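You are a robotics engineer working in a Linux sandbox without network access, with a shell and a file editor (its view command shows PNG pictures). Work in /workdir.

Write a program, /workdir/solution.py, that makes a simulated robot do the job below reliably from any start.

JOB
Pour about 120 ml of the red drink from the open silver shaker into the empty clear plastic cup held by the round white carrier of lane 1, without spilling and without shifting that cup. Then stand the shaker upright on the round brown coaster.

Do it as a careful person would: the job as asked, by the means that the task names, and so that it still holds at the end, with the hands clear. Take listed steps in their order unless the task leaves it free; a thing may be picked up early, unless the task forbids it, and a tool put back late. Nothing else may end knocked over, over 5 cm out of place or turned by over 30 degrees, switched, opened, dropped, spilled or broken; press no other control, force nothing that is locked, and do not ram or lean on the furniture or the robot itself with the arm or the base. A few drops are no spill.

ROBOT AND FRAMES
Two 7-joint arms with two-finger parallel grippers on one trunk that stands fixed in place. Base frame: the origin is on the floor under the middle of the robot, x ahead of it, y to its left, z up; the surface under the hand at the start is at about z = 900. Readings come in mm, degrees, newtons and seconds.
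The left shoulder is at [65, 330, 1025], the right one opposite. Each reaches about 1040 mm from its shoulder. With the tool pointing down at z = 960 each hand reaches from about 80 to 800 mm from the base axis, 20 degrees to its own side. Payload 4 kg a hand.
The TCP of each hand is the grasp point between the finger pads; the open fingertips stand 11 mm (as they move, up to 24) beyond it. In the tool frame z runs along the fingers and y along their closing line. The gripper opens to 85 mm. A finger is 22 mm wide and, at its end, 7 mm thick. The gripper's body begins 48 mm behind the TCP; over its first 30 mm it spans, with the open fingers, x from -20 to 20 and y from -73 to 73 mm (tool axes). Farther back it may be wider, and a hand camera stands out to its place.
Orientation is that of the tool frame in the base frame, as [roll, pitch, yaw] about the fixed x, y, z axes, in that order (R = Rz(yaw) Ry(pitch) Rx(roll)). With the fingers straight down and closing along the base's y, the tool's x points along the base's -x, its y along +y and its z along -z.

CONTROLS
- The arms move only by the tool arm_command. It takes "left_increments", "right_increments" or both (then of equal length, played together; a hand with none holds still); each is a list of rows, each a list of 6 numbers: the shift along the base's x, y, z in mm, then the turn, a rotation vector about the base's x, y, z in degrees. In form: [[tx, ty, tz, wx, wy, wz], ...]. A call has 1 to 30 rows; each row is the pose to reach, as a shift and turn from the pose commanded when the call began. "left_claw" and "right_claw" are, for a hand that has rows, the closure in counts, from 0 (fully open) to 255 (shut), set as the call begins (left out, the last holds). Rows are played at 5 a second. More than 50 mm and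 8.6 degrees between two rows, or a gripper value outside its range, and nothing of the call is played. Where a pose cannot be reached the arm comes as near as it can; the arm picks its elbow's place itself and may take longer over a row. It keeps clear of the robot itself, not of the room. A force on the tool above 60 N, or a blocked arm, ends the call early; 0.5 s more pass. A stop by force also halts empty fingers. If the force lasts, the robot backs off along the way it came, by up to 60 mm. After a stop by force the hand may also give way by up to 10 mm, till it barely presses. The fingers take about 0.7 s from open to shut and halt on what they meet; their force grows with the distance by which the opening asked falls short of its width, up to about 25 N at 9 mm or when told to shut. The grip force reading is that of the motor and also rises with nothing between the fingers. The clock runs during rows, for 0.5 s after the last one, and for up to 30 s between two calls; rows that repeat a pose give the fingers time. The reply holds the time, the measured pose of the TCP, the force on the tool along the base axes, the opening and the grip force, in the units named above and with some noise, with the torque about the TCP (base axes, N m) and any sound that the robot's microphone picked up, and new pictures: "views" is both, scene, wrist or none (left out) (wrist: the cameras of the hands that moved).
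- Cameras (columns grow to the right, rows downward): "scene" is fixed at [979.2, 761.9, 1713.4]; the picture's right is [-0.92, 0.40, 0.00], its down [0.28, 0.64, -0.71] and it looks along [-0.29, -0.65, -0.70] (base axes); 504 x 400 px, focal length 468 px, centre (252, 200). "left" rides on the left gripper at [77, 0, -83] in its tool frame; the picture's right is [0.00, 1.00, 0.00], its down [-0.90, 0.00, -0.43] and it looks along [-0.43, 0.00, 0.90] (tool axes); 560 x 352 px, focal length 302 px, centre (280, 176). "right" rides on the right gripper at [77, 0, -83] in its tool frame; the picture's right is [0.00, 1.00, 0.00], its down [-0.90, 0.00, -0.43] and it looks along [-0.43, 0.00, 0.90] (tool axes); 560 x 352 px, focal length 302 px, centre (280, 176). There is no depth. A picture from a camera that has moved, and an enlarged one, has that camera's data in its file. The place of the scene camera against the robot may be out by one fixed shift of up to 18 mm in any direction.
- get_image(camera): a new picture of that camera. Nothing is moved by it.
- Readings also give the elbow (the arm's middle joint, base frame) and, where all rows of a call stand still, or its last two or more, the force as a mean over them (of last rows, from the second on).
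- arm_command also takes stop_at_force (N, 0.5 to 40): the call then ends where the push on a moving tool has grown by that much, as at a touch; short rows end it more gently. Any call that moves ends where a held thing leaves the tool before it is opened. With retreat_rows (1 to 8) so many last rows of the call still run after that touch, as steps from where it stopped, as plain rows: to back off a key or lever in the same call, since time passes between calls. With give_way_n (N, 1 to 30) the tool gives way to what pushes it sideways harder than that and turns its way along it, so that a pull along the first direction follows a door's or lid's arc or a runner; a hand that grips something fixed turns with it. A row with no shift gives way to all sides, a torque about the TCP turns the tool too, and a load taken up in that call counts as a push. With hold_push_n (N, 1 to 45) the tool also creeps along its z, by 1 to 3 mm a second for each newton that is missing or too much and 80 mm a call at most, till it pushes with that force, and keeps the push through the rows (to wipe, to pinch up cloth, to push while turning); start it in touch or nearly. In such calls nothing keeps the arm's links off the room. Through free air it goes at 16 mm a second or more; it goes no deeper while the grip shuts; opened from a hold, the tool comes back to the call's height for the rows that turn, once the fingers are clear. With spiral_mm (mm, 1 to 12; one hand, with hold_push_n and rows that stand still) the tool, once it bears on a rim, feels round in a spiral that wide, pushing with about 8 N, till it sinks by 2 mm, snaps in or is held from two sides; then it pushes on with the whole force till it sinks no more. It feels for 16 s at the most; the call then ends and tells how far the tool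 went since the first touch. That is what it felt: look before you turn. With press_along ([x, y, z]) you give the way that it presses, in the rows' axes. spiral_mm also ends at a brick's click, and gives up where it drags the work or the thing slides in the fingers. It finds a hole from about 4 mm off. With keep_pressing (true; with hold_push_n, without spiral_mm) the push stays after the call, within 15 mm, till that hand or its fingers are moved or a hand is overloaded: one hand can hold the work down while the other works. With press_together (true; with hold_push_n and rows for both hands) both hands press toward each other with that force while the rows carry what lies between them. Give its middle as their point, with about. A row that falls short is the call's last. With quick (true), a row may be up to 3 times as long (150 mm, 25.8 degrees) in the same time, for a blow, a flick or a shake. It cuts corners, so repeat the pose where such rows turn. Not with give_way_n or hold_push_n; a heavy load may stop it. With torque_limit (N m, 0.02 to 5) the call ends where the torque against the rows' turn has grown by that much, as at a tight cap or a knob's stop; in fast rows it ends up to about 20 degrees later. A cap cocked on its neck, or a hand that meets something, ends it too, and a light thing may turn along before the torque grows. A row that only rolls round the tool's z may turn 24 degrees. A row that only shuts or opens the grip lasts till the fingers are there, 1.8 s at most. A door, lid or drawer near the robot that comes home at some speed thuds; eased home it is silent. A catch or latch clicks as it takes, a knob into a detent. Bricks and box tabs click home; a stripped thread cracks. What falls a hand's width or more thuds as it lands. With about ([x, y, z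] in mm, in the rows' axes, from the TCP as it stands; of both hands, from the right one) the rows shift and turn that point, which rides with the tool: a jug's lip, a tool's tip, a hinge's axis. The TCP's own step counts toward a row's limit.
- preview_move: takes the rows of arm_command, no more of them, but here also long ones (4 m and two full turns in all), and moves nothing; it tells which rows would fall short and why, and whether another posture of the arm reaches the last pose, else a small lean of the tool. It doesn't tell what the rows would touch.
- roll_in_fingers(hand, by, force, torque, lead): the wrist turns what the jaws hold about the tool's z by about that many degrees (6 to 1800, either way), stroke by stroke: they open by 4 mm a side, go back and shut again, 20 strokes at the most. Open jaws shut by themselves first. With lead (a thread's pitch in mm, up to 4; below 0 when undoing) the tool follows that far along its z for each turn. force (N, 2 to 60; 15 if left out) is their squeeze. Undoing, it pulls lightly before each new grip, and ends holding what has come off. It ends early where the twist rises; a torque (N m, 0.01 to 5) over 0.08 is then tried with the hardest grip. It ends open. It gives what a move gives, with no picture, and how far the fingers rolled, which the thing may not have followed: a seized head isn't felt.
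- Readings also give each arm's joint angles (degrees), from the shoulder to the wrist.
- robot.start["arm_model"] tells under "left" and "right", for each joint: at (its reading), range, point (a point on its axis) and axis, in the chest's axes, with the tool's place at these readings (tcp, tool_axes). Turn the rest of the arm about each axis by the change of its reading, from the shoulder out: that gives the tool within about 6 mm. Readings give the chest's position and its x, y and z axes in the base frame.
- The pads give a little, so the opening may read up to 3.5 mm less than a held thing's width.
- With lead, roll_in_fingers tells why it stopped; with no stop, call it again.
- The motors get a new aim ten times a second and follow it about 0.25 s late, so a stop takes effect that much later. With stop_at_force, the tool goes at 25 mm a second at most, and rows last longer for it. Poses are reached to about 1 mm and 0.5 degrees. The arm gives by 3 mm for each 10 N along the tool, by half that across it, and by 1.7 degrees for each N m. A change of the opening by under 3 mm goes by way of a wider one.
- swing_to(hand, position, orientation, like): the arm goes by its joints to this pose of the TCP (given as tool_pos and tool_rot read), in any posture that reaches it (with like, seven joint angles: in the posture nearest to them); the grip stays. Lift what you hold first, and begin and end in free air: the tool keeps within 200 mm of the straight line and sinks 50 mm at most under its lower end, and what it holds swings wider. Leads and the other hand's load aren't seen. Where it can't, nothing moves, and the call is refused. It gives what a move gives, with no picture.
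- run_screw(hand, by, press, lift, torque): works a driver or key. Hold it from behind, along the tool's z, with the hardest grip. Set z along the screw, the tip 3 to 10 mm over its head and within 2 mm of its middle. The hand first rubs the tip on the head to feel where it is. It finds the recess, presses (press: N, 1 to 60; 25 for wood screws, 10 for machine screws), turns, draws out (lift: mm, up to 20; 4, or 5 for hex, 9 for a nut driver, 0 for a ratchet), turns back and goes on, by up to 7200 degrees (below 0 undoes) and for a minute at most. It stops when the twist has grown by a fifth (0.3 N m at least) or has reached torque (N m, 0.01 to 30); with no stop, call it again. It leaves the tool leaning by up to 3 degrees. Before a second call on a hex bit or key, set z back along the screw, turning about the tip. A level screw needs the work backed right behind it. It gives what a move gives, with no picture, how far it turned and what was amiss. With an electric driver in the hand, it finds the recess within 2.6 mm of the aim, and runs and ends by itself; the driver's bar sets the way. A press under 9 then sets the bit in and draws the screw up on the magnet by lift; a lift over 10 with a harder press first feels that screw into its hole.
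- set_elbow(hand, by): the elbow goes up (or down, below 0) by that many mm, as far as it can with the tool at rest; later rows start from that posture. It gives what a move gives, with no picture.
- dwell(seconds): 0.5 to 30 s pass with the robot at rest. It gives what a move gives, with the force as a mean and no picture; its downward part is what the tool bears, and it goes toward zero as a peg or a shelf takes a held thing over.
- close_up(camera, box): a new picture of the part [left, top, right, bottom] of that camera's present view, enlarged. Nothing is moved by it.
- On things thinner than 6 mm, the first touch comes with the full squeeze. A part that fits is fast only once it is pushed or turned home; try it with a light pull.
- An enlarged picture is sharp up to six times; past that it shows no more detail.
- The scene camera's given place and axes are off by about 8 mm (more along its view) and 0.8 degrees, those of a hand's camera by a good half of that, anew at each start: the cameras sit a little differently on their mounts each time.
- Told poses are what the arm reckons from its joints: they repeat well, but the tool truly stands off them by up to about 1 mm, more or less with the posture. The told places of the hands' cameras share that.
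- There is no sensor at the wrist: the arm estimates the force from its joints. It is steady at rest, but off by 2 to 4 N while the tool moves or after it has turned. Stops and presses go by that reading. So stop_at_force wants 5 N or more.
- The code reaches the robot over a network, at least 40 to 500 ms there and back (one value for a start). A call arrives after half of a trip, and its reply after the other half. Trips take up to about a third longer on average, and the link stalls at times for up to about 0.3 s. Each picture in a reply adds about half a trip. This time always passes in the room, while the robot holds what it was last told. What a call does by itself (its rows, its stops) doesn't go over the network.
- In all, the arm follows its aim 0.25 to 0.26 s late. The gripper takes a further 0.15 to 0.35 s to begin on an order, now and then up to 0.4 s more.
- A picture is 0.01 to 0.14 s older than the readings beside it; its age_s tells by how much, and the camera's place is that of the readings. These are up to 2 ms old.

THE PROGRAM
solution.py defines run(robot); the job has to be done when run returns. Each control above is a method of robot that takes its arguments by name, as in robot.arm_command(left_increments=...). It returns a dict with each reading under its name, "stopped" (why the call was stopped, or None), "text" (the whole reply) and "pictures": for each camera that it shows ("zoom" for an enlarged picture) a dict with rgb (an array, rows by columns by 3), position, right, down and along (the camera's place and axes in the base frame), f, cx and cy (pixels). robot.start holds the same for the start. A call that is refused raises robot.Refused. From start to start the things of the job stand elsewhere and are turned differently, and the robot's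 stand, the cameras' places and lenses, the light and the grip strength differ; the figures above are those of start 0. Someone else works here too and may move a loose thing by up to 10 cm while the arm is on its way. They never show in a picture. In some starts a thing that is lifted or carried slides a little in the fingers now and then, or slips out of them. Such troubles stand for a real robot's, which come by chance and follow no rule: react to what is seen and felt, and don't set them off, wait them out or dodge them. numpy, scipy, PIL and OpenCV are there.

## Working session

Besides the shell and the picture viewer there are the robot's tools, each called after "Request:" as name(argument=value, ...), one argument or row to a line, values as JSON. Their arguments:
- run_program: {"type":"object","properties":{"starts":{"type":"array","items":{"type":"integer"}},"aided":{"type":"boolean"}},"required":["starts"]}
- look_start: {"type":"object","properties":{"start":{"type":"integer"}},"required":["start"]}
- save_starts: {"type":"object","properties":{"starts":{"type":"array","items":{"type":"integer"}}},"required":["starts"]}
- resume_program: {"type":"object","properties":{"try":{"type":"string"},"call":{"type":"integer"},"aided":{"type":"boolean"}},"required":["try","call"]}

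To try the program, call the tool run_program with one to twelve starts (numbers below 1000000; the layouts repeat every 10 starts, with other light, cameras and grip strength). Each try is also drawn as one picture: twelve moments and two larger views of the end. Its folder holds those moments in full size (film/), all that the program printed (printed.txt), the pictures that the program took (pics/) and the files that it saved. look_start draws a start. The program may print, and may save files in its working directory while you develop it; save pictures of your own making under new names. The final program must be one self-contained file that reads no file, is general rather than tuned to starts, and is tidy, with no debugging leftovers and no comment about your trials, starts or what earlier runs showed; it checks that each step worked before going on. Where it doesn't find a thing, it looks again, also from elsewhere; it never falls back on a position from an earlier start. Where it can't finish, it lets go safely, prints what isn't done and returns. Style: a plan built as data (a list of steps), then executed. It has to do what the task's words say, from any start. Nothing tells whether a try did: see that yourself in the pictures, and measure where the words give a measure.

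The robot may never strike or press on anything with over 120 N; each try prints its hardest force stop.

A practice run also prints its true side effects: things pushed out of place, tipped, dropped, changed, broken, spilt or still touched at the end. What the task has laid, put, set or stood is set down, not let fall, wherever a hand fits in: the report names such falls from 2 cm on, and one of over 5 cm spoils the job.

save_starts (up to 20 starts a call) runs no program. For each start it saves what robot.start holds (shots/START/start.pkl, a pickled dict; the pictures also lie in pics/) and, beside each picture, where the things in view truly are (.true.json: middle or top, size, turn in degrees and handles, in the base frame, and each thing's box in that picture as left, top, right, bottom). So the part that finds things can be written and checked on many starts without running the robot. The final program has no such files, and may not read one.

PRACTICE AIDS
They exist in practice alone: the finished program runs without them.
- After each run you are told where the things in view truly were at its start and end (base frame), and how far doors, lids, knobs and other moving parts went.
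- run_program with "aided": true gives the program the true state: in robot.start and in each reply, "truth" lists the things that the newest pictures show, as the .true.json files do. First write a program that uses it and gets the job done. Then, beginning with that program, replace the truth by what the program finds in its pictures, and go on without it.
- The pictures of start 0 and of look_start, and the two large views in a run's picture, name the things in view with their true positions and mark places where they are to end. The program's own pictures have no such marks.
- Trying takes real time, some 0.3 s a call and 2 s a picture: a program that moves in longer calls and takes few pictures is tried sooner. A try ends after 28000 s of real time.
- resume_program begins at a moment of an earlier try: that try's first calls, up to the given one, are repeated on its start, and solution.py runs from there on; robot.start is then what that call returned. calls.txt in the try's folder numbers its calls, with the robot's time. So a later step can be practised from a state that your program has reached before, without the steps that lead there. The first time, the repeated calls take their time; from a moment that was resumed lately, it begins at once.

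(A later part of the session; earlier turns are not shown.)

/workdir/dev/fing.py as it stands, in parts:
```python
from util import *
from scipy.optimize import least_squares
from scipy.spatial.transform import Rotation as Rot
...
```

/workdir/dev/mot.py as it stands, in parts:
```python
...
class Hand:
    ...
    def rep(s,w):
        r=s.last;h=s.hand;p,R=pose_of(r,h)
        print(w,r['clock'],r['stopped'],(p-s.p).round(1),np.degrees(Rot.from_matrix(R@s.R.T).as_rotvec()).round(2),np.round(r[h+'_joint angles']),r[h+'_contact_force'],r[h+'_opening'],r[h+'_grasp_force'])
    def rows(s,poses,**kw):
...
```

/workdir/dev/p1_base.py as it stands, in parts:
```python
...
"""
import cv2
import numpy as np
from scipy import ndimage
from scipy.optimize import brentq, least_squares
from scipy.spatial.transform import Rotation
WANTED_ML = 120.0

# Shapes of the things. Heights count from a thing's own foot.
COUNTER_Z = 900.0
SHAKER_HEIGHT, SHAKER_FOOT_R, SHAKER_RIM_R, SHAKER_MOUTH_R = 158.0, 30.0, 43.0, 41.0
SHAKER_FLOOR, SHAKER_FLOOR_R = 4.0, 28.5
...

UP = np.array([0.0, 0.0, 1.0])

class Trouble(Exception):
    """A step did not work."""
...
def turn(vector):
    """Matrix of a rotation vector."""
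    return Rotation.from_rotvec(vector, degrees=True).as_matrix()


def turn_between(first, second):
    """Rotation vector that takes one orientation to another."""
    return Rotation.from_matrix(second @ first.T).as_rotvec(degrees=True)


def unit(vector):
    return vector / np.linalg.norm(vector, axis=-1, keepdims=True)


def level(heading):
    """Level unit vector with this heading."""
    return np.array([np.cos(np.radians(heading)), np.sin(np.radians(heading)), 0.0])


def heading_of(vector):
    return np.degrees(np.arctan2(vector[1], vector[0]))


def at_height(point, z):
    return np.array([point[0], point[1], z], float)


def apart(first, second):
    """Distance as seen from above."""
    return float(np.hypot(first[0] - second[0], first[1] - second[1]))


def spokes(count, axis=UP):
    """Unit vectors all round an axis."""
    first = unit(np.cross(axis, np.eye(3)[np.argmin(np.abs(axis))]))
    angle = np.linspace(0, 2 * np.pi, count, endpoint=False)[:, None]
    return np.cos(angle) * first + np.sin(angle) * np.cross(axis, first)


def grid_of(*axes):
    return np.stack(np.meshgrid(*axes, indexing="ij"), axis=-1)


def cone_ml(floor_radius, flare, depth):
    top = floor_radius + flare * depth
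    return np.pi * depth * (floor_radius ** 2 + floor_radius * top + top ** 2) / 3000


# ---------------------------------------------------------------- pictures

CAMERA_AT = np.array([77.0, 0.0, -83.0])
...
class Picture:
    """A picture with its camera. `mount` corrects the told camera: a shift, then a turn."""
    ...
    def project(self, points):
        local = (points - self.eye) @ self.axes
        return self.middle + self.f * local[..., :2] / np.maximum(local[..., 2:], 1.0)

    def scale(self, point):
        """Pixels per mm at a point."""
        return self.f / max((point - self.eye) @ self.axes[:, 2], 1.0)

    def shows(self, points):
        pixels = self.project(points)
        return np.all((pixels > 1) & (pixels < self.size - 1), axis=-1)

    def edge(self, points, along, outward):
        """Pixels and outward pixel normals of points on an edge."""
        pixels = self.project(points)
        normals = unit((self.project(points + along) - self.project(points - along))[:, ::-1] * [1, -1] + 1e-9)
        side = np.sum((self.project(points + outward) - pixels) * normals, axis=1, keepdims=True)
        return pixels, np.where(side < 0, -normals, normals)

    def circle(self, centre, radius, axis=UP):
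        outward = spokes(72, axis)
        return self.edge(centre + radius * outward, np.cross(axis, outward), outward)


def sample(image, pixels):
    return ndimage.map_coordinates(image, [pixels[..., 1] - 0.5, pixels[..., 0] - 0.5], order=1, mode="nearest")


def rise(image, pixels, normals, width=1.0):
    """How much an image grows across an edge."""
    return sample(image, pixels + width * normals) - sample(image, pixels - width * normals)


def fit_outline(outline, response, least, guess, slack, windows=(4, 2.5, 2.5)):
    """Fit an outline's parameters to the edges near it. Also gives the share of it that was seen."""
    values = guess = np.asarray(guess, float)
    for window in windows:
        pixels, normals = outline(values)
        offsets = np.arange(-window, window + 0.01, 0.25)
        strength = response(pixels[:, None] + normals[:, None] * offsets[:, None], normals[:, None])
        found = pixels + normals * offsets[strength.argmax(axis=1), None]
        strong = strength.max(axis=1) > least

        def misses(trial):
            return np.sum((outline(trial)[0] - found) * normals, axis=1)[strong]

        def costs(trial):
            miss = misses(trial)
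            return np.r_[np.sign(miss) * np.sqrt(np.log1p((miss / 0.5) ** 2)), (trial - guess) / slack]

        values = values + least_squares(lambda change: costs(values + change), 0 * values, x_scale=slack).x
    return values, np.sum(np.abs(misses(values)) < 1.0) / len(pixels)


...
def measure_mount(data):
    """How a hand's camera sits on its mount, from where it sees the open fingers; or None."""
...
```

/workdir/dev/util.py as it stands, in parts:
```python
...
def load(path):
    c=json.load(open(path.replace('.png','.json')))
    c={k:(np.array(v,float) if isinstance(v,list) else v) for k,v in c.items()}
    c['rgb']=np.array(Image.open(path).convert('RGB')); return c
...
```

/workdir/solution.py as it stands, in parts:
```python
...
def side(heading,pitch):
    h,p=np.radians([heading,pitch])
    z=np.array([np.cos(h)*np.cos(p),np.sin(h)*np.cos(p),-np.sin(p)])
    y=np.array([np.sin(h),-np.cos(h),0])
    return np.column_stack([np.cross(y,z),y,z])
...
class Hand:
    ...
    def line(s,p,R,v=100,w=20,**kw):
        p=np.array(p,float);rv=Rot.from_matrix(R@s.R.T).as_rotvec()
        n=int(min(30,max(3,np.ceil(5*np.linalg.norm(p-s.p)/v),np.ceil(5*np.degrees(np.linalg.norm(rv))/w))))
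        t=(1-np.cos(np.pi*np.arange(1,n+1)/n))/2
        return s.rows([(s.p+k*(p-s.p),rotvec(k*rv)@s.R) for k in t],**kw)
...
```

View /workdir/pics/a6.png

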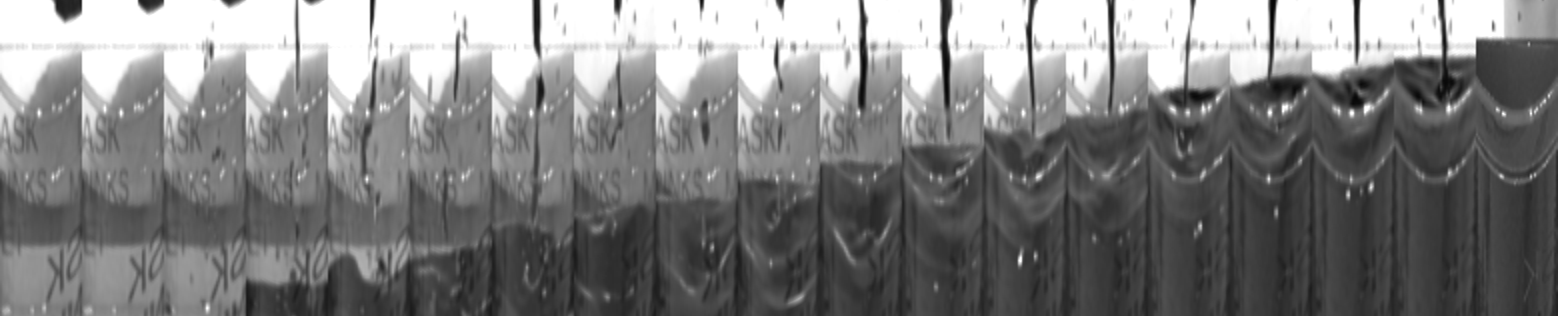

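```bash
cd /workdir/dev && python3 - <<'EOF'
s=open('p1_base.py').read()
a=s.index("SHAKER_HEIGHT, SHAKER_FOOT_R"); b=s.index("UP = np.array")
s=s[:a]+'''SHAKER_HEIGHT, SHAKER_RIM_R, SHAKER_MOUTH_R, SHAKER_FLARE_DEG = 158.0, 43.3, 40.9, 4.8
COASTER_R, COASTER_HEIGHT = 50.0, 6.0
CUP_RIM_Z, CUP_RIM_R, CUP_BEAD = COUNTER_Z + 77.5, 39.4, 3.0
CUP_DEPTH, CUP_FLOOR_R, CUP_FLARE = 80.5, 27.0, 0.125
CARRIER_Z, CARRIER_R = COUNTER_Z + 6.7, 38.7

'''+s[b:]
s=s.replace("# Shapes of the things. Heights count from a thing's own foot.","# Shapes of the things.")
s=s.replace("from scipy.optimize import brentq, least_squares","from scipy.optimize import least_squares").replace("import cv2\n","from collections import namedtuple\n\nimport cv2\n",1)
a=s.index("def cone_ml"); b=s.index("# ---------------------------------------------------------------- pictures")
s=s[:a]+s[b:]
open('p1_base.py','w').write(s)
EOF
cat > p2_see.py <<'EOF'


# ---------------------------------------------------------------- finding things

def places(area, z, step):
    """Grid of points over an area (x from, x to, y from, y to)."""
    return grid_of(np.arange(area[0], area[1], step), np.arange(area[2], area[3], step), [z])[:, :, 0]


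def round_about(point, reach):
    return point[0] - reach, point[0] + reach, point[1] - reach, point[1] + reach


def ring(picture, image, centres, radius, count=20, axis=UP):
    """An image's values on a ring round each centre."""
    return sample(image, picture.project(centres[..., None, :] + radius * spokes(count, axis)))


def best_places(picture, centres, score, least, count=3):
    score = np.where(picture.shows(centres), score, -1.0)
    best = []
    while len(best) < count and score.max() > least:
        best.append(centres[np.unravel_index(score.argmax(), score.shape)])
        score[np.linalg.norm(centres - best[-1], axis=-1) < 30] = -1.0
    return best


def mouth_score(picture, centres, axis=UP, margin=5.0):
    """How much each place looks like the shaker's dark mouth, from 0 to 1."""
    inside = np.maximum(ring(picture, picture.light, centres, SHAKER_MOUTH_R - margin, axis=axis),
                        ring(picture, picture.light, centres, SHAKER_MOUTH_R / 2, axis=axis) - 0.3)
    outside = ring(picture, picture.light, centres, SHAKER_MOUTH_R + margin, axis=axis)
    return np.clip((outside - inside) / 0.8, 0, 1).mean(axis=-1)


def mouth_edge(picture, centre):
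    """Response to the step from the dark inside of the shaker to its shiny rim."""
    width = (SHAKER_RIM_R - SHAKER_MOUTH_R) * picture.scale(centre)

    def response(pixels, normals):
        inner = rise(picture.light, pixels, normals)
        outer = np.abs(rise(picture.light, pixels + width * normals, normals))
        behind = np.abs(rise(picture.light, pixels - width * normals, normals))
        return inner + 0.5 * np.minimum(inner, outer) - 0.5 * behind
    return response


def spot_shaker(picture, area):
    centres = places(area, COUNTER_Z + SHAKER_HEIGHT, 4)
    return best_places(picture, centres, mouth_score(picture, centres), 0.55)


def fit_shaker(picture, guess):
    """Middle of the standing shaker's mouth, or None."""
    near = places(round_about(guess, 10), guess[2], 1).reshape(-1, 3)
    guess = near[mouth_score(picture, near, margin=2.0).argmax()]
    centre, seen = fit_outline(lambda at: picture.circle(at, SHAKER_MOUTH_R), mouth_edge(picture, guess), 0.15,
                               guess, np.array([20, 20, 4.0]), (6, 3, 2.5))
    standing = abs(centre[2] - COUNTER_Z - SHAKER_HEIGHT) < (40 if picture.camera == "scene" else 16)
    return centre if seen > 0.6 and standing else None


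def brownness(picture, blur=0.7):
    red, green, blue = np.log(cv2.GaussianBlur(picture.rgb, (0, 0), blur) + 10).transpose(2, 0, 1)
    return red - (green + blue) / 2


def coaster_score(picture, centres, margin):
    brown = brownness(picture)
    browner = ring(picture, brown, centres, COASTER_R - margin) - ring(picture, brown, centres, COASTER_R + margin)
    lit = ring(picture, picture.light, centres, COASTER_R - 10) > np.percentile(picture.light, 70) - 0.8
    return (np.clip(browner / 0.25, 0, 1) * lit).mean(axis=-1)


def spot_coaster(picture, area):
    centres = places(area, COUNTER_Z + COASTER_HEIGHT, 5)
    return best_places(picture, centres, coaster_score(picture, centres, 8), 0.35)


def fit_coaster(picture, guess, least_seen=0.7):
    """Middle of the coaster's top, or None."""
    brown = brownness(picture, 1.5)
    outward = spokes(72)
    facing = outward @ (picture.eye - guess) > COASTER_R
    shape = COASTER_R * outward - COASTER_HEIGHT * np.outer(facing, UP)
    near = places(round_about(guess, 12), guess[2], 1.5).reshape(-1, 3)
    guess = near[coaster_score(picture, near - COASTER_HEIGHT / 2 * UP, 4).argmax()]
    centre, seen = fit_outline(lambda at: picture.edge(at_height(at, guess[2]) + shape, np.cross(UP, outward), outward),
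                               lambda at, normal: -rise(brown, at, normal, 2), 0.07,
                               guess[:2], np.array([20, 20.0]), (8, 4, 4), tolerance=2.0)
    return at_height(centre, guess[2]) if seen > least_seen else None


def fit_half_hidden_coaster(picture, guess):
    return fit_coaster(picture, guess, least_seen=0.4)


def line_score(picture, image, centres, radius, gap, full):
    """How much of a ring round each centre is a thin dark line in an image, up to 1."""
    inside, middle, outside = (ring(picture, image, centres, radius + off, 28) for off in (-gap, 0, gap))
    return np.clip((np.minimum(inside, outside) - middle) / full, 0, 1).mean(axis=-1)


def spot_cup(picture, area):
    """Places with a thin clear rim above a carrier's bright collar. Lane 1 is the leftmost."""
    centres = places(area, CUP_RIM_Z, 2)
    lines = -np.abs(picture.light - ndimage.median_filter(picture.light, 7))
    rim = line_score(picture, lines, centres, CUP_RIM_R, 5, 0.05)
    collar = line_score(picture, -picture.light, places(area, CARRIER_Z, 2), CARRIER_R, 4, 0.08)
    best = best_places(picture, centres, np.sqrt(rim * ndimage.maximum_filter(collar, 9)), 0.25, count=4)
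    return sorted(best, key=lambda place: -round((place[1] - best[0][1]) / 200))


def fit_cup(picture, guess):
    """Middle of the clear cup's rim, or None."""
    matte = ndimage.grey_opening(picture.light, size=3)
    half = CUP_BEAD / 2 * picture.scale(guess)

    def bead(pixels, normals):
        beside = np.minimum(*(sample(matte, pixels + way * (half + 1.2) * normals) for way in (-1, 1)))
        return beside - sum(sample(matte, pixels + way * 0.6 * half * normals) for way in (-1, 1)) / 2

    near = places(round_about(guess, 12), guess[2], 0.75).reshape(-1, 3)
    pixels, normals = picture.circle(guess, CUP_RIM_R)
    shifted = picture.project(near[:, None] + CUP_RIM_R * spokes(len(pixels)))
    guess = near[np.clip(bead(shifted, normals), 0, 0.15).mean(axis=1).argmax()]
    centre, seen = fit_outline(lambda at: picture.circle(at, CUP_RIM_R), bead, 0.04,
                               guess, np.array([20, 20, 2.0]), (3, 2.5, 2.5))
    return centre if seen > 0.5 else None


def fit_held_mouth(picture, centre, axis, closing):
    """Middle and axis of the held shaker's mouth, near where they are expected; or None.

    Between the pads the shaker can slide, and it can lean about the fingers' closing line.
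    """
    shifts = np.arange(-24, 24.1, 1.5)
    near = centre + grid_of(shifts, shifts, [-15, 0, 15]).reshape(-1, 3) @ picture.axes.T
    guess = near[mouth_score(picture, near, axis, margin=1.5).argmax()]
    frame = np.column_stack([axis, np.cross(axis, closing), closing])

    def mouth(values):
        return centre + frame @ values[:3], turn(values[3] * closing) @ axis

    def outline(values):
        middle, normal = mouth(values)
        return picture.circle(middle, SHAKER_MOUTH_R, normal)

    values, seen = fit_outline(outline, mouth_edge(picture, centre), 0.15, np.r_[(guess - centre) @ frame, 0],
                               np.array([8, 8, 2, 3.0]), (5, 3, 2.5), expected=np.zeros(4))
    return mouth(values) if seen > 0.55 else None


DEPTHS = np.arange(0, CUP_DEPTH - 4, 0.25)


def cup_wall(picture, rim):
    """The cup's far wall unrolled, height by angle, in the colours that red drink swallows."""
    outward = np.array([level(heading_of(rim - picture.eye) + off) for off in np.arange(-50, 51, 2.5)])
    wall = rim + (DEPTHS - CUP_DEPTH)[:, None, None] * UP + (CUP_FLOOR_R + CUP_FLARE * DEPTHS)[:, None, None] * outward
    return sample(np.log(picture.soft[..., 1:].mean(axis=2) + 10), picture.project(wall))


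def drink_in_cup(wall, empty_wall):
    """Volume up to the height where the wall stops being darker than that of the empty cup."""
    drink = np.percentile(empty_wall, 90) - 1.0
    evidence = np.clip(empty_wall - wall, 0, 1) - np.maximum((empty_wall - drink) / 2, 0.05)
    depth = DEPTHS[np.cumsum(np.median(evidence, axis=1)).argmax()]
    top = CUP_FLOOR_R + CUP_FLARE * depth
    return np.pi * depth * (CUP_FLOOR_R ** 2 + CUP_FLOOR_R * top + top ** 2) / 3000


class Clutter:
    """What stands on the counter: the space through which no picture shows bare counter."""

    AREA, CELL = (200, 1300, -300, 950), 10
    LAYERS = [(COUNTER_Z + 45, COUNTER_Z + 100), (COUNTER_Z + 120, COUNTER_Z + 320)]
    LANE_STRIP = 170

    def __init__(self, pictures, cup, own_things):
        bare = [self.bare_counter(picture) for picture in pictures]
        self.gaps = []
        for z, top in self.LAYERS:
            cells = places(self.AREA, z, self.CELL)
            shown = np.array([picture.shows(cells) for picture in pictures])
            clear = np.array([sample(mask, picture.project(cells)) > 0.5 for picture, mask in zip(pictures, bare)])
            taken = (shown.sum(axis=0) >= 2) & ~(shown & clear).any(axis=0) & (cells[..., 1] > cup[1] + self.LANE_STRIP)
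            for thing in own_things:
                taken &= np.linalg.norm(cells[..., :2] - thing[:2], axis=-1) > 85
            taken = ndimage.binary_opening(taken, np.ones((3, 3)))
            if z < cup[2]:
                taken |= np.linalg.norm(cells[..., :2] - cup[:2], axis=-1) < CUP_RIM_R + 5
            if taken.any():
                self.gaps.append((self.CELL * ndimage.distance_transform_edt(~taken), top))

    @staticmethod
    def bare_counter(picture):
        brown = brownness(picture)
        busy = ndimage.morphological_gradient(picture.light, size=3) > 0.25
        odd = (picture.light < np.percentile(picture.light, 70) - 0.6) | (brown > np.median(brown) + 0.3) | busy
        return 1 - ndimage.grey_closing(odd.astype(np.float32), size=7)

    def gap(self, points):
        """Distance from each point to the nearest thing."""
        cells = ((points[:, :2] - self.AREA[::2]) / self.CELL).T
        return np.min([np.hypot(ndimage.map_coordinates(gaps, cells, order=1, mode="nearest"),
                                np.maximum(points[:, 2] - top, 0)) for gaps, top in self.gaps], axis=0)
EOF
python3 - <<'EOF'
s=open('p1_base.py').read()
s=s.replace("windows=(4, 2.5, 2.5)):","windows=(4, 2.5, 2.5), tolerance=1.0, expected=None):")
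s=s.replace("    values = guess = np.asarray(guess, float)\n","    values = np.asarray(guess, float)\n    expected = values if expected is None else expected\n")
s=s.replace("(trial - guess) / slack","(trial - expected) / slack").replace("< 1.0) / len(pixels)","< tolerance) / len(pixels)").replace("(miss / 0.5) ** 2","(2 * miss / tolerance) ** 2")
open('p1_base.py','w').write(s)
EOF
cat > p3_arm.py <<'EOF'


# ---------------------------------------------------------------- arms

Pose = namedtuple("Pose", "position rotation")
CAMERA_DIP = 25.5
UPPER_ARM, FOREARM, HAND = 421.0, 314.5, 309.5


def facing(heading, pitch):
    """Tool orientation with a level closing line and the camera on top; pitch is downward."""
    fingers = np.cos(np.radians(pitch)) * level(heading) - np.sin(np.radians(pitch)) * UP
    closing = level(heading - 90)
    return np.column_stack([np.cross(closing, fingers), closing, fingers])


def viewpoint(eye, heading, dip):
    """Tool pose that puts the hand's camera at `eye`, looking along a heading and down by `dip`."""
    rotation = facing(heading, dip - CAMERA_DIP)
    return Pose(np.asarray(eye, float) - rotation @ CAMERA_AT, rotation)


def shifted(pose, back=0.0, up=0.0):
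    return Pose(pose.position - back * level(heading_of(pose.rotation[:, 2])) + up * UP, pose.rotation)


def easing(rows):
    """Shares of a move, row by row, that begin and end gently."""
    rows = int(np.clip(np.ceil(rows), 2, 30))
    return (1 - np.cos(np.pi * np.arange(1, rows + 1) / rows)) / 2


def path_between(begin, end, speed, bow=0.0):
    """Rows from one pose to another, bowed to the left by `bow`."""
    way, swivel = end.position - begin.position, turn_between(begin.rotation, end.rotation)
    aside = bow * level(heading_of(way) + 90)
    rows = max(5 * (np.linalg.norm(way) + abs(bow)) / speed, np.linalg.norm(swivel) / 4)
    return [Pose(begin.position + share * way + np.sin(np.pi * share) * aside, turn(share * swivel) @ begin.rotation)
            for share in easing(rows)]


class Arm:
    """One arm: its model, its last reading and the pose that it was last told."""

    def __init__(self, robot, side):
        self.robot, self.side, self.reading = robot, side, robot.start
        model = robot.start["arm_model"][side]
        chest, origin = np.array(robot.start["chest axes"]), np.array(robot.start["chest position"])
        self.home, self.limits = np.array(model["at"]), np.array(model["range"]).T
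        self.points, self.axes = np.array(model["point"]) @ chest + origin, unit(np.array(model["axis"]) @ chest)
        self.tool = Pose(np.array(model["tcp"]) @ chest + origin, (np.array(model["tool_axes"]) @ chest).T)
        self.shoulder = at_height(self.points[0], self.points[1][2])
        self.pose = self.measured()

    def read(self, name):
        return self.reading[f"{self.side}_{name}"]

    def measured(self):
        return Pose(np.array(self.read("tool_pos"), float),
                    Rotation.from_euler("xyz", self.read("tool_rot"), degrees=True).as_matrix())

    def forward(self, angles):
        """Tool pose and Jacobian at these joint angles."""
        rotation, shift, points, axes = np.eye(3), np.zeros(3), [], []
        for point, axis, angle in zip(self.points, self.axes, angles - self.home):
            points.append(rotation @ point + shift)
            axes.append(rotation @ axis)
            rotation = rotation @ turn(angle * axis)
            shift = points[-1] - rotation @ point
        pose = Pose(rotation @ self.tool.position + shift, rotation @ self.tool.rotation)
        return pose, np.vstack([np.cross(axes, pose.position - points).T, HAND * np.array(axes).T])

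    def posture(self, pose):
        """Joint angles for a pose, with the elbow up and the wrist least twisted."""
        azimuth = heading_of(pose.position - HAND * pose.rotation[:, 2] - self.shoulder) * np.sign(self.axes[0, 2])
        solutions = []
        for bend in (-50, 50):
            angles = np.array([azimuth, 25, 0, 95, 0, bend, 0], float)
            for _ in range(100):
                reached, jacobian = self.forward(angles)
                jacobian[:, 2] = 0
                miss = np.r_[pose.position - reached.position,
                             HAND * np.radians(turn_between(reached.rotation, pose.rotation))]
                if np.linalg.norm(miss) < 3:
                    solutions.append(angles)
                    break
                change = np.degrees(jacobian.T @ np.linalg.solve(jacobian @ jacobian.T + 400 * np.eye(6), miss))
                angles = np.clip(angles + change * min(1, 12 / np.abs(change).max()), *self.limits)
        if not solutions:
            raise Trouble(f"the {self.side} arm does not reach {np.round(pose.position)}")
        return min(solutions, key=lambda found: abs(found[4]) + abs(found[6]))

    def skeleton(self, pose):
        """Wrist and raised elbow at a pose."""
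        wrist = pose.position - HAND * pose.rotation[:, 2]
        span, out = np.linalg.norm(wrist - self.shoulder), unit(wrist - self.shoulder)
        along = (UPPER_ARM ** 2 - FOREARM ** 2 + span ** 2) / (2 * span)
        lift = np.sqrt(max(UPPER_ARM ** 2 - along ** 2, 0))
        return wrist, self.shoulder + along * out + lift * unit(UP - out[2] * out)

    def room(self, pose, clutter):
        """Least gap between the clutter and the hand or forearm."""
        wrist, elbow = self.skeleton(pose)
        hand = pose.position - np.outer([0, 55, 130, 200, 260, HAND], pose.rotation[:, 2])
        forearm = wrist + np.outer([0.25, 0.5, 0.75, 1], elbow - wrist)
        return np.min(clutter.gap(np.vstack([hand, forearm])) - [52, 75, 48, 48, 52, 62, 52, 48, 48, 62])

    def strain(self, pose, clutter):
        """0 for an easy pose; about 1 where the arm comes to a joint's end or touches something."""
        wrist, elbow = self.skeleton(pose)
        span = np.linalg.norm(wrist - self.shoulder)
        bend = np.degrees(np.arccos(np.clip(unit(wrist - elbow) @ pose.rotation[:, 2], -1, 1)))
        shares = [(335 - span) / 80, (span - 695) / 38, (bend - 95) / 20, (260 - wrist[0]) / 130,
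                  (90 - self.room(pose, clutter)) / 90]
        return np.sum(np.maximum(shares, 0) ** 3)

    def arrive(self, reading, pose, may_touch=False):
        self.reading, self.pose = reading, pose
        reached = self.measured()
        off = (np.linalg.norm(reached.position - pose.position) > 12
               or np.linalg.norm(turn_between(reached.rotation, pose.rotation)) > 4)
        if reading["stopped"] or off:
            self.pose = reached
            if not may_touch:
                raise Trouble(f"the {self.side} arm stopped short: {reading['stopped'] or 'out of reach'}")

    def swing(self, pose):
        reading = self.robot.swing_to(
            hand=self.side, position=pose.position.tolist(), like=self.posture(pose).tolist(),
            orientation=Rotation.from_matrix(pose.rotation).as_euler("xyz", degrees=True).tolist())
        self.arrive(reading, pose)

    def follow(self, poses, may_touch=False, **options):
        rows = [np.r_[position - self.pose.position, turn_between(self.pose.rotation, rotation)].tolist()
                for position, rotation in poses]
        self.arrive(self.robot.arm_command(**{f"{self.side}_increments": rows}, **options), poses[-1], may_touch)

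    def glide(self, pose, speed=120.0, **options):
        self.follow(path_between(self.pose, pose, speed), **options)

    def set_fingers(self, closure):
        self.follow([self.pose] * 2, may_touch=True, **{f"{self.side}_claw": closure})

    def rest(self, seconds):
        self.reading = self.robot.dwell(seconds=seconds)
EOF
cat > p4_job.py <<'EOF'


# ---------------------------------------------------------------- the job

WORK_AREA = (250, 1250, -250, 750)
LANES_AREA = (650, 1250, -450, 250)
# Views of the left hand's camera (eye, heading, dip): those always taken, and those for a second look.
SURVEY_VIEWS = [((420, 520, 1430), 0, 80), ((420, 150, 1430), 0, 80), ((600, 300, 1400), 0, 65)]
FURTHER_VIEWS = [((560, 50, 1380), -25, 65), ((560, 560, 1380), 25, 65)]
# Places of the right wrist from which its camera overlooks the counter.
LOOKOUTS = [(470, -400, 1250), (500, -280, 1330), (560, -480, 1200)]

GRIP_HEIGHT = 64.0
CARRY_LIFT = 28.0
APPROACH = [(105, 170), (105, 60), (50, 35)]  # stops on the way to the grip: back, up
STAND_OFF = 170.0  # from the cup to the shaker, where it begins to tilt
READY_TILT, LAST_TILT = 44.0, 92.0
LIP_SHORT, LIP_GAP = 12.0, 12.0  # the lip stays short of the cup's middle, the wall above its rim
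ML_PER_DEGREE = 13.5
RUN_ON_S, CUT_OFF_S = 2.0, 0.7  # the flow lasts this long after tilting stops, and after tilting back


class Job:
    """What is known of the scene, and the steps that act on it."""

    def __init__(self, robot):
        self.robot = robot
        self.left, self.right = Arm(robot, "left"), Arm(robot, "right")
        self.mounts = {"scene": np.zeros(6)}
        self.cup = self.shaker = self.coaster = self.clutter = self.empty_wall = self.watch_view = None
        self.pitch = self.pour_heading = None
        self.grip_width = None  # while the shaker is held
        self.mouth = self.axis = None  # of the held shaker, in the tool frame
        self.tilt = 0.0
        self.poured, self.pour_done, self.stood = 0.0, False, False

    # ------------------------------------------------------------ looking

    def look(self, camera):
        data = self.robot.get_image(camera=camera)["pictures"][camera]
        if camera not in self.mounts and (mount := measure_mount(data)) is not None:
            self.mounts[camera] = mount
        return Picture(camera, data, self.mounts.get(camera, np.zeros(6)))

    def close_up(self, view, point, reach):
        """New, enlarged picture of what lies within `reach` of a point of a camera's present view."""
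        half = view.size / 2 * np.clip(2 * reach * view.scale(point) / view.size[1], 1 / 6, 1)
        middle = np.clip(view.project(point), half, view.size - half)
        box = [int(round(edge)) for edge in (*(middle - half), *(middle + half))]
        data = self.robot.close_up(camera=view.camera, box=box)["pictures"]["zoom"]
        return Picture(view.camera, data, self.mounts.get(view.camera, np.zeros(6)))

    def find(self, view, spot, fit, area):
        """Spot likely places in a view and give the first that a close-up confirms; or None."""
        for guess in spot(view, area):
            found = fit(self.close_up(view, guess, 75), guess)
            if found is not None:
                return found
        return None

    def views_from_the_right(self, target):
        """Views of a place from the right hand's lookouts and from the scene camera, one by one."""
        for number, wrist in enumerate(np.array(LOOKOUTS, float)):
            dip = np.degrees(np.arctan2(wrist[2] - target[2], max(apart(wrist, target) - 230, 150)))
            rotation = facing(min(heading_of(target - wrist), 75), max(dip - CAMERA_DIP, 5))
            if self.right.pose.position[2] < COUNTER_Z + 200:
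                self.right.glide(shifted(self.right.pose, back=40, up=120))
            self.right.swing(Pose(wrist + HAND * rotation[:, 2], rotation))
            yield self.look("right")
            if number > 0:
                yield self.look("scene")

    def find_cup(self):
        middle = np.array([np.mean(LANES_AREA[:2]), np.mean(LANES_AREA[2:]), CUP_RIM_Z])
        for view in self.views_from_the_right(middle):
            self.cup = self.find(view, spot_cup, fit_cup, LANES_AREA)
            if self.cup is not None:
                return
        raise Trouble("no clear cup is to be seen in a carrier")

    def survey(self):
        """Find the shaker, the coaster and whatever else stands about."""
        shaker = coaster = None
        views = []
        for number, place in enumerate([*SURVEY_VIEWS, *FURTHER_VIEWS, None]):
            if place in FURTHER_VIEWS and shaker is not None and coaster is not None:
                continue
            if place:
                (self.left.glide if number else self.left.swing)(viewpoint(*place))
            views.append(self.look("left" if place else "scene"))
            if shaker is None:
                shaker = self.find(views[-1], spot_shaker, fit_shaker, WORK_AREA)
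            if coaster is None:
                coaster = self.find(views[-1], spot_coaster, fit_coaster, WORK_AREA)
            if coaster is None and shaker is not None and self.pour_done:
                coaster = self.find(views[-1], spot_coaster, fit_half_hidden_coaster, round_about(shaker, 90))
        if shaker is None or coaster is None:
            raise Trouble(f"no {'upright shaker' if shaker is None else 'coaster'} is to be seen")
        self.shaker, self.coaster = shaker, coaster
        self.clutter = Clutter(views, self.cup, [shaker, coaster])

    def watch_cup(self):
        """Choose how to pour, and set the right hand's camera where it sees the lip and the level."""
        reach = heading_of(self.cup - self.left.shoulder)

        def effort(choice):
            self.pitch, self.pour_heading = choice
            self.assume_true_grip()
            strain = max(self.left.strain(pose, None) for pose in (self.beside_cup(0), self.over_cup(75)))
            return strain + 0.03 * (10 - self.pitch) + 0.002 * abs(self.pour_heading - reach - 10)

        self.pitch, self.pour_heading = min(
            ((pitch, reach + off) for pitch in (10, 7, 4) for off in range(-10, 36, 3)), key=effort)
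        heading = self.pour_heading + 68
        pose = viewpoint(self.cup - 310 * level(heading) + 142 * UP, heading, 27)
        self.right.swing(shifted(pose, up=110))
        self.right.glide(pose)
        self.watch_view = self.look("right")
        cup = fit_cup(self.close_up(self.watch_view, self.cup, 70), at_height(self.cup, CUP_RIM_Z))
        if cup is None:
            cup = self.find(self.watch_view, spot_cup, fit_cup, round_about(self.cup, 60))
        if cup is None or "right" not in self.mounts:
            raise Trouble("the cup cannot be measured from close by")
        self.cup = cup

    # ------------------------------------------------------------ handling the shaker

    def easiest_grip(self, foot):
        """Pose of the left hand round a shaker with its foot here, from the side that suits best."""
        grip = foot + GRIP_HEIGHT * UP
        reach = heading_of(grip - self.left.shoulder)
        poses = {off: Pose(grip, facing(reach + off, self.pitch)) for off in range(-84, 85, 4)}
        strain = {off: max(self.left.strain(shifted(pose, *stop), self.clutter) for stop in [(0, 0), *APPROACH])
                  for off, pose in poses.items()}
        best = min(poses, key=lambda off: strain[off] + 0.002 * abs(off)
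                   + 0.001 * abs(reach + off - self.pour_heading))
        if strain[best] > 1.5:
            raise Trouble(f"the hand has no room at {np.round(foot)}")
        return poses[best]

    def approach(self, first):
        """Bring the open fingers round the shaker, looking at each stop. False if it has moved."""
        grip = self.easiest_grip(self.shaker - SHAKER_HEIGHT * UP)
        for number, stop in enumerate(APPROACH):
            (self.left.swing if first and not number else self.left.glide)(shifted(grip, *stop))
            view = self.look("left")
            mouth = next((fit_shaker(view, guess) for guess in spot_shaker(view, round_about(self.shaker, 140))), None)
            if mouth is None or "left" not in self.mounts:
                raise Trouble("the shaker is no longer where it was seen")
            moved, self.shaker = apart(mouth, self.shaker), mouth
            if moved > (8 if number else 25):
                self.left.glide(shifted(grip, *APPROACH[0]))
                return False
            grip = Pose(mouth - (SHAKER_HEIGHT - GRIP_HEIGHT) * UP, grip.rotation)
        self.left.glide(grip, speed=50)
        return True

    def assume_true_grip(self):
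        self.axis = facing(0, self.pitch).T @ UP
        self.mouth = (SHAKER_HEIGHT - GRIP_HEIGHT) * self.axis

    def pick_up(self):
        if not any(self.approach(first=attempt == 0) for attempt in range(4)):
            raise Trouble("the shaker keeps moving")
        self.left.set_fingers(255)
        if not 66 < self.left.read("opening") < 77:
            raise Trouble(f"the fingers shut to {self.left.read('opening')} mm, which is not the shaker's width")
        self.grip_width, self.stood = self.left.read("opening"), False
        self.assume_true_grip()
        self.left.glide(shifted(self.left.pose, up=CARRY_LIFT), speed=30)
        self.check_grip()

    def check_grip(self):
        if abs(self.left.read("opening") - self.grip_width) > 3.0:
            raise Trouble(f"the shaker has slipped: the grip went from {self.grip_width} to {self.left.read('opening')} mm")

    def carry(self, pose):
        """Carry the upright shaker to a pose, round whatever is in the way."""
        paths = {bow: path_between(self.left.pose, pose, 80, bow) for bow in range(-150, 151, 30)}
        best = min(paths, key=lambda bow: 0.0003 * abs(bow)
                   + np.mean([self.left.strain(row, self.clutter) for row in paths[bow]]))
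        if min(self.left.room(row, self.clutter) for row in paths[best]) < -15:
            raise Trouble("there is no free way to carry the shaker")
        self.left.follow(paths[best])
        self.check_grip()

    def lower_till_standing(self, surface_z):
        """Lower the held shaker until the surface under it takes its weight."""
        position, rotation = self.left.pose
        foot = position + rotation @ (self.mouth - SHAKER_HEIGHT * self.axis)
        hanging = self.left.read("contact_force")[2]
        for drop in (max(foot[2] - surface_z, 0) + 3, 4, 4, 4, 4):
            aim = shifted(self.left.pose, up=-drop)
            self.left.glide(aim, speed=12, may_touch=True, stop_at_force=7)
            held_up = self.left.measured().position[2] - aim.position[2]
            if held_up > 1.5 and (held_up > 4 or self.left.read("contact_force")[2] > hanging + 2):
                return
        raise Trouble("the shaker found nothing to stand on")

    def release(self):
        """Open the left hand and draw it back and up."""
        self.left.set_fingers(0)
        self.grip_width = None
        grip = self.left.pose
        if grip.position[2] < COUNTER_Z + SHAKER_HEIGHT + 40:
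            near = self.shaker is None or apart(grip.position, self.shaker) < 70
            back = APPROACH[0][0] if near else 0
            self.left.glide(shifted(grip, back, 35), speed=60)
            self.left.glide(shifted(grip, back, APPROACH[0][1]))

    def let_go_safely(self):
        """From any state: right the shaker, stand it down where it is and clear the hand."""
        if self.tilt:
            self.leave_cup()
        if self.grip_width is not None:
            self.shaker = self.left.pose.position + self.left.pose.rotation @ self.mouth
            if self.left.read("opening") > 50:
                self.lower_till_standing(COUNTER_Z)
        self.release()

    # ------------------------------------------------------------ pouring

    def tilted(self, tilt):
        return turn(tilt * level(self.pour_heading)) @ facing(self.pour_heading, self.pitch)

    def beside_cup(self, tilt):
        place = self.cup + STAND_OFF * level(self.pour_heading + 90) - 30 * level(self.pour_heading)
        return Pose(at_height(place, COUNTER_Z + GRIP_HEIGHT + CARRY_LIFT + tilt / 4), self.tilted(tilt))

    def lip_offset(self, rotation, mouth, axis):
        """From the tool to the lowest point of the shaker's rim."""
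        axis = rotation @ axis
        return rotation @ mouth + SHAKER_RIM_R * unit(axis[2] * axis - UP)

    def over_cup(self, tilt):
        """Pose with the lip low over the cup, while the wall clears its rim and the hand the counter."""
        rotation = self.tilted(tilt)
        wall_drop = (CUP_RIM_R + CUP_BEAD / 2 - LIP_SHORT) / np.tan(np.radians(min(tilt + SHAKER_FLARE_DEG, 90)))
        lip = self.cup + LIP_SHORT * level(self.pour_heading + 90) + (LIP_GAP + wall_drop) * UP
        position = lip - self.lip_offset(rotation, self.mouth, self.axis)
        return Pose(at_height(position, max(position[2], COUNTER_Z + 97)), rotation)

    def tilt_to(self, tilt, pose_at, rate=15.0):
        begin, self.tilt = self.tilt, max(tilt, self.tilt)
        self.left.follow([pose_at(begin + share * (tilt - begin)) for share in easing(5 * abs(tilt - begin) / rate)])
        self.tilt = tilt

    def track_mouth(self, picture):
        """See how the shaker sits in the fingers now. False if its mouth isn't seen."""
        position, rotation = self.left.measured()
        seen = fit_held_mouth(picture, position + rotation @ self.mouth, rotation @ self.axis, rotation[:, 1])
        if seen is None:
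            return False
        mouth, axis = rotation.T @ (seen[0] - position), rotation.T @ seen[1]
        if np.linalg.norm(self.lip_offset(rotation, mouth, axis) - self.lip_offset(rotation, self.mouth, self.axis)) > 3:
            self.mouth, self.axis = mouth, axis
        return True

    def bring_to_cup(self):
        self.carry(self.beside_cup(0))
        self.tilt_to(READY_TILT, self.beside_cup)
        self.check_grip()
        mouth = self.left.pose.position + self.left.pose.rotation @ self.mouth
        if not any(self.track_mouth(self.close_up(self.watch_view, mouth, reach)) for reach in (75, 100)):
            raise Trouble("the held shaker's mouth is not to be seen")
        self.left.glide(self.over_cup(READY_TILT), speed=40)

    def measure_pour(self):
        """One picture for both the level in the cup and the place of the lip."""
        self.check_grip()
        for _ in range(3):
            picture = self.close_up(self.watch_view, self.cup + 25 * UP, 105)
            wall = cup_wall(picture, self.cup)
            if self.empty_wall is None:
                self.empty_wall = wall
            self.poured = drink_in_cup(wall, self.empty_wall)
            if self.track_mouth(picture):
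                return
        raise Trouble("the shaker's lip is no longer to be seen over the cup")

    def tip_till_full(self):
        """Tilt in steps that shrink as the level nears the mark."""
        dry_level, clock = self.poured, self.left.reading["clock"]
        flow = 0.0
        while WANTED_ML - self.poured - CUT_OFF_S * flow > 2.0 and self.tilt < LAST_TILT:
            missing = WANTED_ML - self.poured - RUN_ON_S * flow
            flowing = self.poured > dry_level + 3
            step = np.clip(0.5 * missing / ML_PER_DEGREE, *((0.1, 1.0) if flowing else (0.5, 2.0)))
            before, then = self.poured, clock
            self.tilt_to(self.tilt + step, self.over_cup)
            self.measure_pour()
            clock = self.left.reading["clock"]
            flow = max(self.poured - before, 0) / (clock - then)

    def pour(self):
        self.measure_pour()
        for _ in range(3):
            self.tip_till_full()
            reached = self.tilt
            self.stop_flow()
            self.left.rest(1.5)
            self.measure_pour()
            if self.poured > WANTED_ML - 9:
                self.pour_done = True
                return
            self.tilt_to(reached - 3, self.over_cup, rate=6)
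        raise Trouble(f"only about {self.poured:.0f} ml came out of the shaker")

    def stop_flow(self):
        shares = np.sin(np.linspace(0, np.pi / 2, 13)[1:])
        self.left.follow([self.over_cup(self.tilt + share * (READY_TILT - self.tilt)) for share in shares])
        self.tilt = READY_TILT

    def leave_cup(self):
        if self.tilt > READY_TILT:
            self.stop_flow()
        self.left.glide(self.beside_cup(self.tilt), speed=50)
        self.tilt_to(0, self.beside_cup)

    # ------------------------------------------------------------ putting the shaker away

    def stand_on_coaster(self):
        """Carry the shaker over the coaster, see that it still lies there, and set the shaker down."""
        if self.tilt:
            self.leave_cup()
        views = self.views_from_the_right(self.coaster + 60 * UP)
        camera = next(views).camera
        for _ in range(4):
            self.hover_over(self.coaster)
            area = round_about(self.coaster, 160)
            seen = self.find(self.look(camera), spot_coaster, fit_half_hidden_coaster, area)
            while seen is None:
                view = next(views, None)
                if view is None:
                    raise Trouble("the coaster is no longer to be seen")
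                camera, seen = view.camera, self.find(view, spot_coaster, fit_half_hidden_coaster, area)
            if apart(seen, self.coaster) < (30 if camera == "scene" else 15):
                self.lower_till_standing(self.coaster[2])
                self.shaker = self.coaster + SHAKER_HEIGHT * UP
                self.release()
                return
            self.coaster = seen
        raise Trouble("the coaster keeps moving")

    def hover_over(self, place):
        rotation = self.easiest_grip(place).rotation
        foot = rotation @ (self.mouth - SHAKER_HEIGHT * self.axis)
        self.carry(Pose(at_height(place, COUNTER_Z + CARRY_LIFT) - foot, rotation))

    def check_standing(self):
        """See that the shaker stands upright in the middle of the coaster."""
        area = round_about(self.coaster, 140)
        for view in chain([self.look("right")], self.views_from_the_right(self.coaster + 60 * UP)):
            mouth = self.find(view, spot_shaker_on_coaster, fit_shaker, area)
            coaster = self.find(view, spot_coaster, fit_half_hidden_coaster, area)
            if mouth is not None and coaster is not None and apart(mouth, coaster) < 15:
                self.stood = True
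                return
        raise Trouble("the shaker is not seen to stand in the middle of the coaster")


Step = namedtuple("Step", "name action for_pouring back_to")

PLAN = [
    Step("find the cup", Job.find_cup, True, "find the cup"),
    Step("survey the counter", Job.survey, False, "survey the counter"),
    Step("watch the cup", Job.watch_cup, True, "find the cup"),
    Step("pick up the shaker", Job.pick_up, False, "survey the counter"),
    Step("bring it to the cup", Job.bring_to_cup, True, "survey the counter"),
    Step("pour", Job.pour, True, "survey the counter"),
    Step("stand it on the coaster", Job.stand_on_coaster, False, "survey the counter"),
    Step("check that it stands", Job.check_standing, False, "survey the counter"),
]
MOST_SETBACKS = 5


def execute(job, plan):
    """Do the steps in order. After one that fails, let go safely and go back to the step it names."""
    names = [step.name for step in plan]
    index = setbacks = 0
    while index < len(plan) and setbacks <= MOST_SETBACKS:
        step = plan[index]
        try:
            if not (step.for_pouring and job.pour_done):
                step.action(job)
            index += 1
        except (Trouble, job.robot.Refused) as trouble:
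            print(f"Could not {step.name}: {trouble}")
            job.let_go_safely()
            index, setbacks = names.index(step.back_to), setbacks + 1


def run(robot):
    job = Job(robot)
    try:
        execute(job, PLAN)
    except (Trouble, robot.Refused) as trouble:
        print(f"Could not clear the hand: {trouble}")
    print(f"The cup holds about {job.poured:.0f} ml.")
    if not job.pour_done:
        print(f"Not done: pouring {WANTED_ML:.0f} ml into the cup.")
    print("The shaker stands on the coaster." if job.stood else "Not done: standing the shaker on the coaster.")
EOF
python3 - <<'EOF'
s=open('p1_base.py').read()
s=s.replace("from collections import namedtuple\n","from collections import namedtuple\nfrom itertools import chain\n"); open('p1_base.py','w').write(s)
s=open('p2_see.py').read()
s=s.replace('''def spot_shaker(picture, area):
    centres = places(area, COUNTER_Z + SHAKER_HEIGHT, 4)
    return best_places(picture, centres, mouth_score(picture, centres), 0.55)
''','''def spot_shaker(picture, area, foot_z=COUNTER_Z):
    centres = places(area, foot_z + SHAKER_HEIGHT, 4)
    return best_places(picture, centres, mouth_score(picture, centres), 0.55)


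def spot_shaker_on_coaster(picture, area):
    return spot_shaker(picture, area, COUNTER_Z + COASTER_HEIGHT)
''').replace("facing = outward @","nearer = outward @").replace("np.outer(facing, UP)","np.outer(nearer, UP)"); open('p2_see.py','w').write(s)
s=open('p3_arm.py').read()
s=s.replace("(90 - self.room(pose, clutter)) / 90]","(90 - self.room(pose, clutter)) / 90 if clutter else 0]"); open('p3_arm.py','w').write(s)
EOF
cat > shim.py <<'EOF'


# ---- development logging
np.set_printoptions(precision=1,suppress=True,linewidth=200)
_LOG=[]
def _log(*a): _LOG.append(' '.join(str(x) for x in a))
_fo=fit_outline; _seen=[0]
def fit_outline(*a,**k):
    v,s=_fo(*a,**k); _seen[0]=round(float(s),2); return v,s
def _wrap(n):
    f=globals()[n]
    def g(*a,**k):
        r=f(*a,**k); _log('   ',n,getattr(a[0],'camera',''),np.array(r) if n.startswith('spot') else r,_seen[0] if n[:3] in('fit','mea') else ''); return r
    globals()[n]=g
for _n in 'measure_mount fit_shaker fit_coaster fit_cup'.split(): _wrap(_n)
_fh=fit_held_mouth
def fit_held_mouth(p,c,a,cl):
    r=_fh(p,c,a,cl)
    _log('    held',None if r is None else ((r[0]-c)@np.column_stack([a,np.cross(a,cl),cl]),round(float(np.degrees(np.cross(a,r[1])@cl)),1)),_seen[0],'tilt %.1f ml %.1f'%(_J[0].tilt,_J[0].poured)); return r
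_ar=Arm.arrive
def _arrive(s,r,pose,may_touch=False):
    s.reading=r; m=s.measured(); T={t['name']:t for t in r.get('truth') or []}; x=''
    if 'steel shaker' in T and s.side=='left':
        t=T['steel shaker']; x='sh %s tilt %s inhand %s'%(t['centre'],t['tilt'],m.rotation.T@(t['centre']-m.position))
    _log(r['clock'],s.side[0],pose.position,'h%.0f'%heading_of(pose.rotation[:,2]),'err',m.position-pose.position,np.round(s.read('joint angles')).astype(int),'Fz',s.read('contact_force')[2],'o',s.read('opening'),r['stopped'] or '',x)
    _ar(s,r,pose,may_touch)
Arm.arrive=_arrive
_J=[]; _ji=Job.__init__
def _init(s,r): _ji(s,r); _J[:]=[s]
Job.__init__=_init
def _st(st):
    def f(j):
        _log('==',st.name)
        try: st.action(j)
        except Exception as e: _log('!!',repr(e)); raise
        if st.name.startswith('survey'):
            import pickle; pickle.dump(j.clutter.gaps,open('gaps.pkl','wb'))
    return st._replace(action=f)
PLAN=[_st(s) for s in PLAN]
_run=run
def run(robot):
    _LOG.clear()
    try: _run(robot)
    finally: open('log.txt','w').write('\n'.join(_LOG)+'\n')
EOF
cat > build.sh <<'EOF'
cd /workdir/dev; cat p1_base.py p2_see.py p3_arm.py p4_job.py > sol.py
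if [ "$1" = final ]; then cp sol.py ../solution.py; else cat sol.py shim.py > ../solution.py; fi
EOF
sh build.sh; cat > t1.py <<'EOF'
from sol import *
import sol,pickle,json,util,time
np.set_printoptions(precision=0,suppress=True,linewidth=200)
for i in range(20):
    s=pickle.load(open(f'../shots/{i}/start.pkl','rb'))
    t={x['name']:np.array(x['centre']) for x in json.load(open(f'../shots/{i}/pics/000_scene.true.json'))['things']}
    p=Picture('scene',s['pictures']['scene'],np.zeros(6)); t0=time.time()
    print(i,*[[round(apart(g,t[n])) for g in f(p,a)] for n,f,a in (('steel shaker',spot_shaker,WORK_AREA),('coaster',spot_coaster,WORK_AREA),('plastic cup',spot_cup,LANES_AREA))],round(time.time()-t0,1),end=' | ')
class R: start=s
L=Arm(R,'left')
for v in SURVEY_VIEWS+FURTHER_VIEWS: print(L.posture(viewpoint(*v)))
EOF
python3 t1.py
```

```text
0 [4] [4] [6, 35] 3.9 | 1 [16, 381] [17] [14] 3.7 | 2 [16] [16] [301, 16] 3.6 | 3 [37] [43] [55] 2.8 | 4 [29] [29] [28] 3.5 | 5 [16, 350, 131] [23] [16, 61, 261] 3.3 | 6 [15, 260] [17] [15, 48] 4.0 | 7 [7] [9] [9, 244] 3.8 | 8 [30] [32] [28] 3.8 | 9 [7] [7] [8] 3.5 | 10 [17, 599, 444] [22] [33, 16] 3.7 | 11 [25, 300] [19] [14, 238] 3.8 | 12 [9, 256] [9] [10] 4.0 | 13 [9] [11] [20] 3.9 | 14 [16, 320] [24] [16] 3.6 | 15 [18, 421, 360] [20] [18, 30] 3.7 | 16 [3] [4] [7] 3.6 | 17 [19] [18] [16, 46] 3.5 | 18 [35, 559, 362] [36] [26, 52] 4.0 | 19 [28] [30] [32, 12] 3.8 | [-49.  -5.   0.  72. -26.  89.  44.]
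[ 47.  -6.   0.  73.  25.  88. -42.]
[ 5.  1.  0. 82.  5. 47. -7.]
[ 32.   5.   0.  81.   7.  44. -10.]
[-25.   2.   0.  85.   0.  43.  -0.]
```

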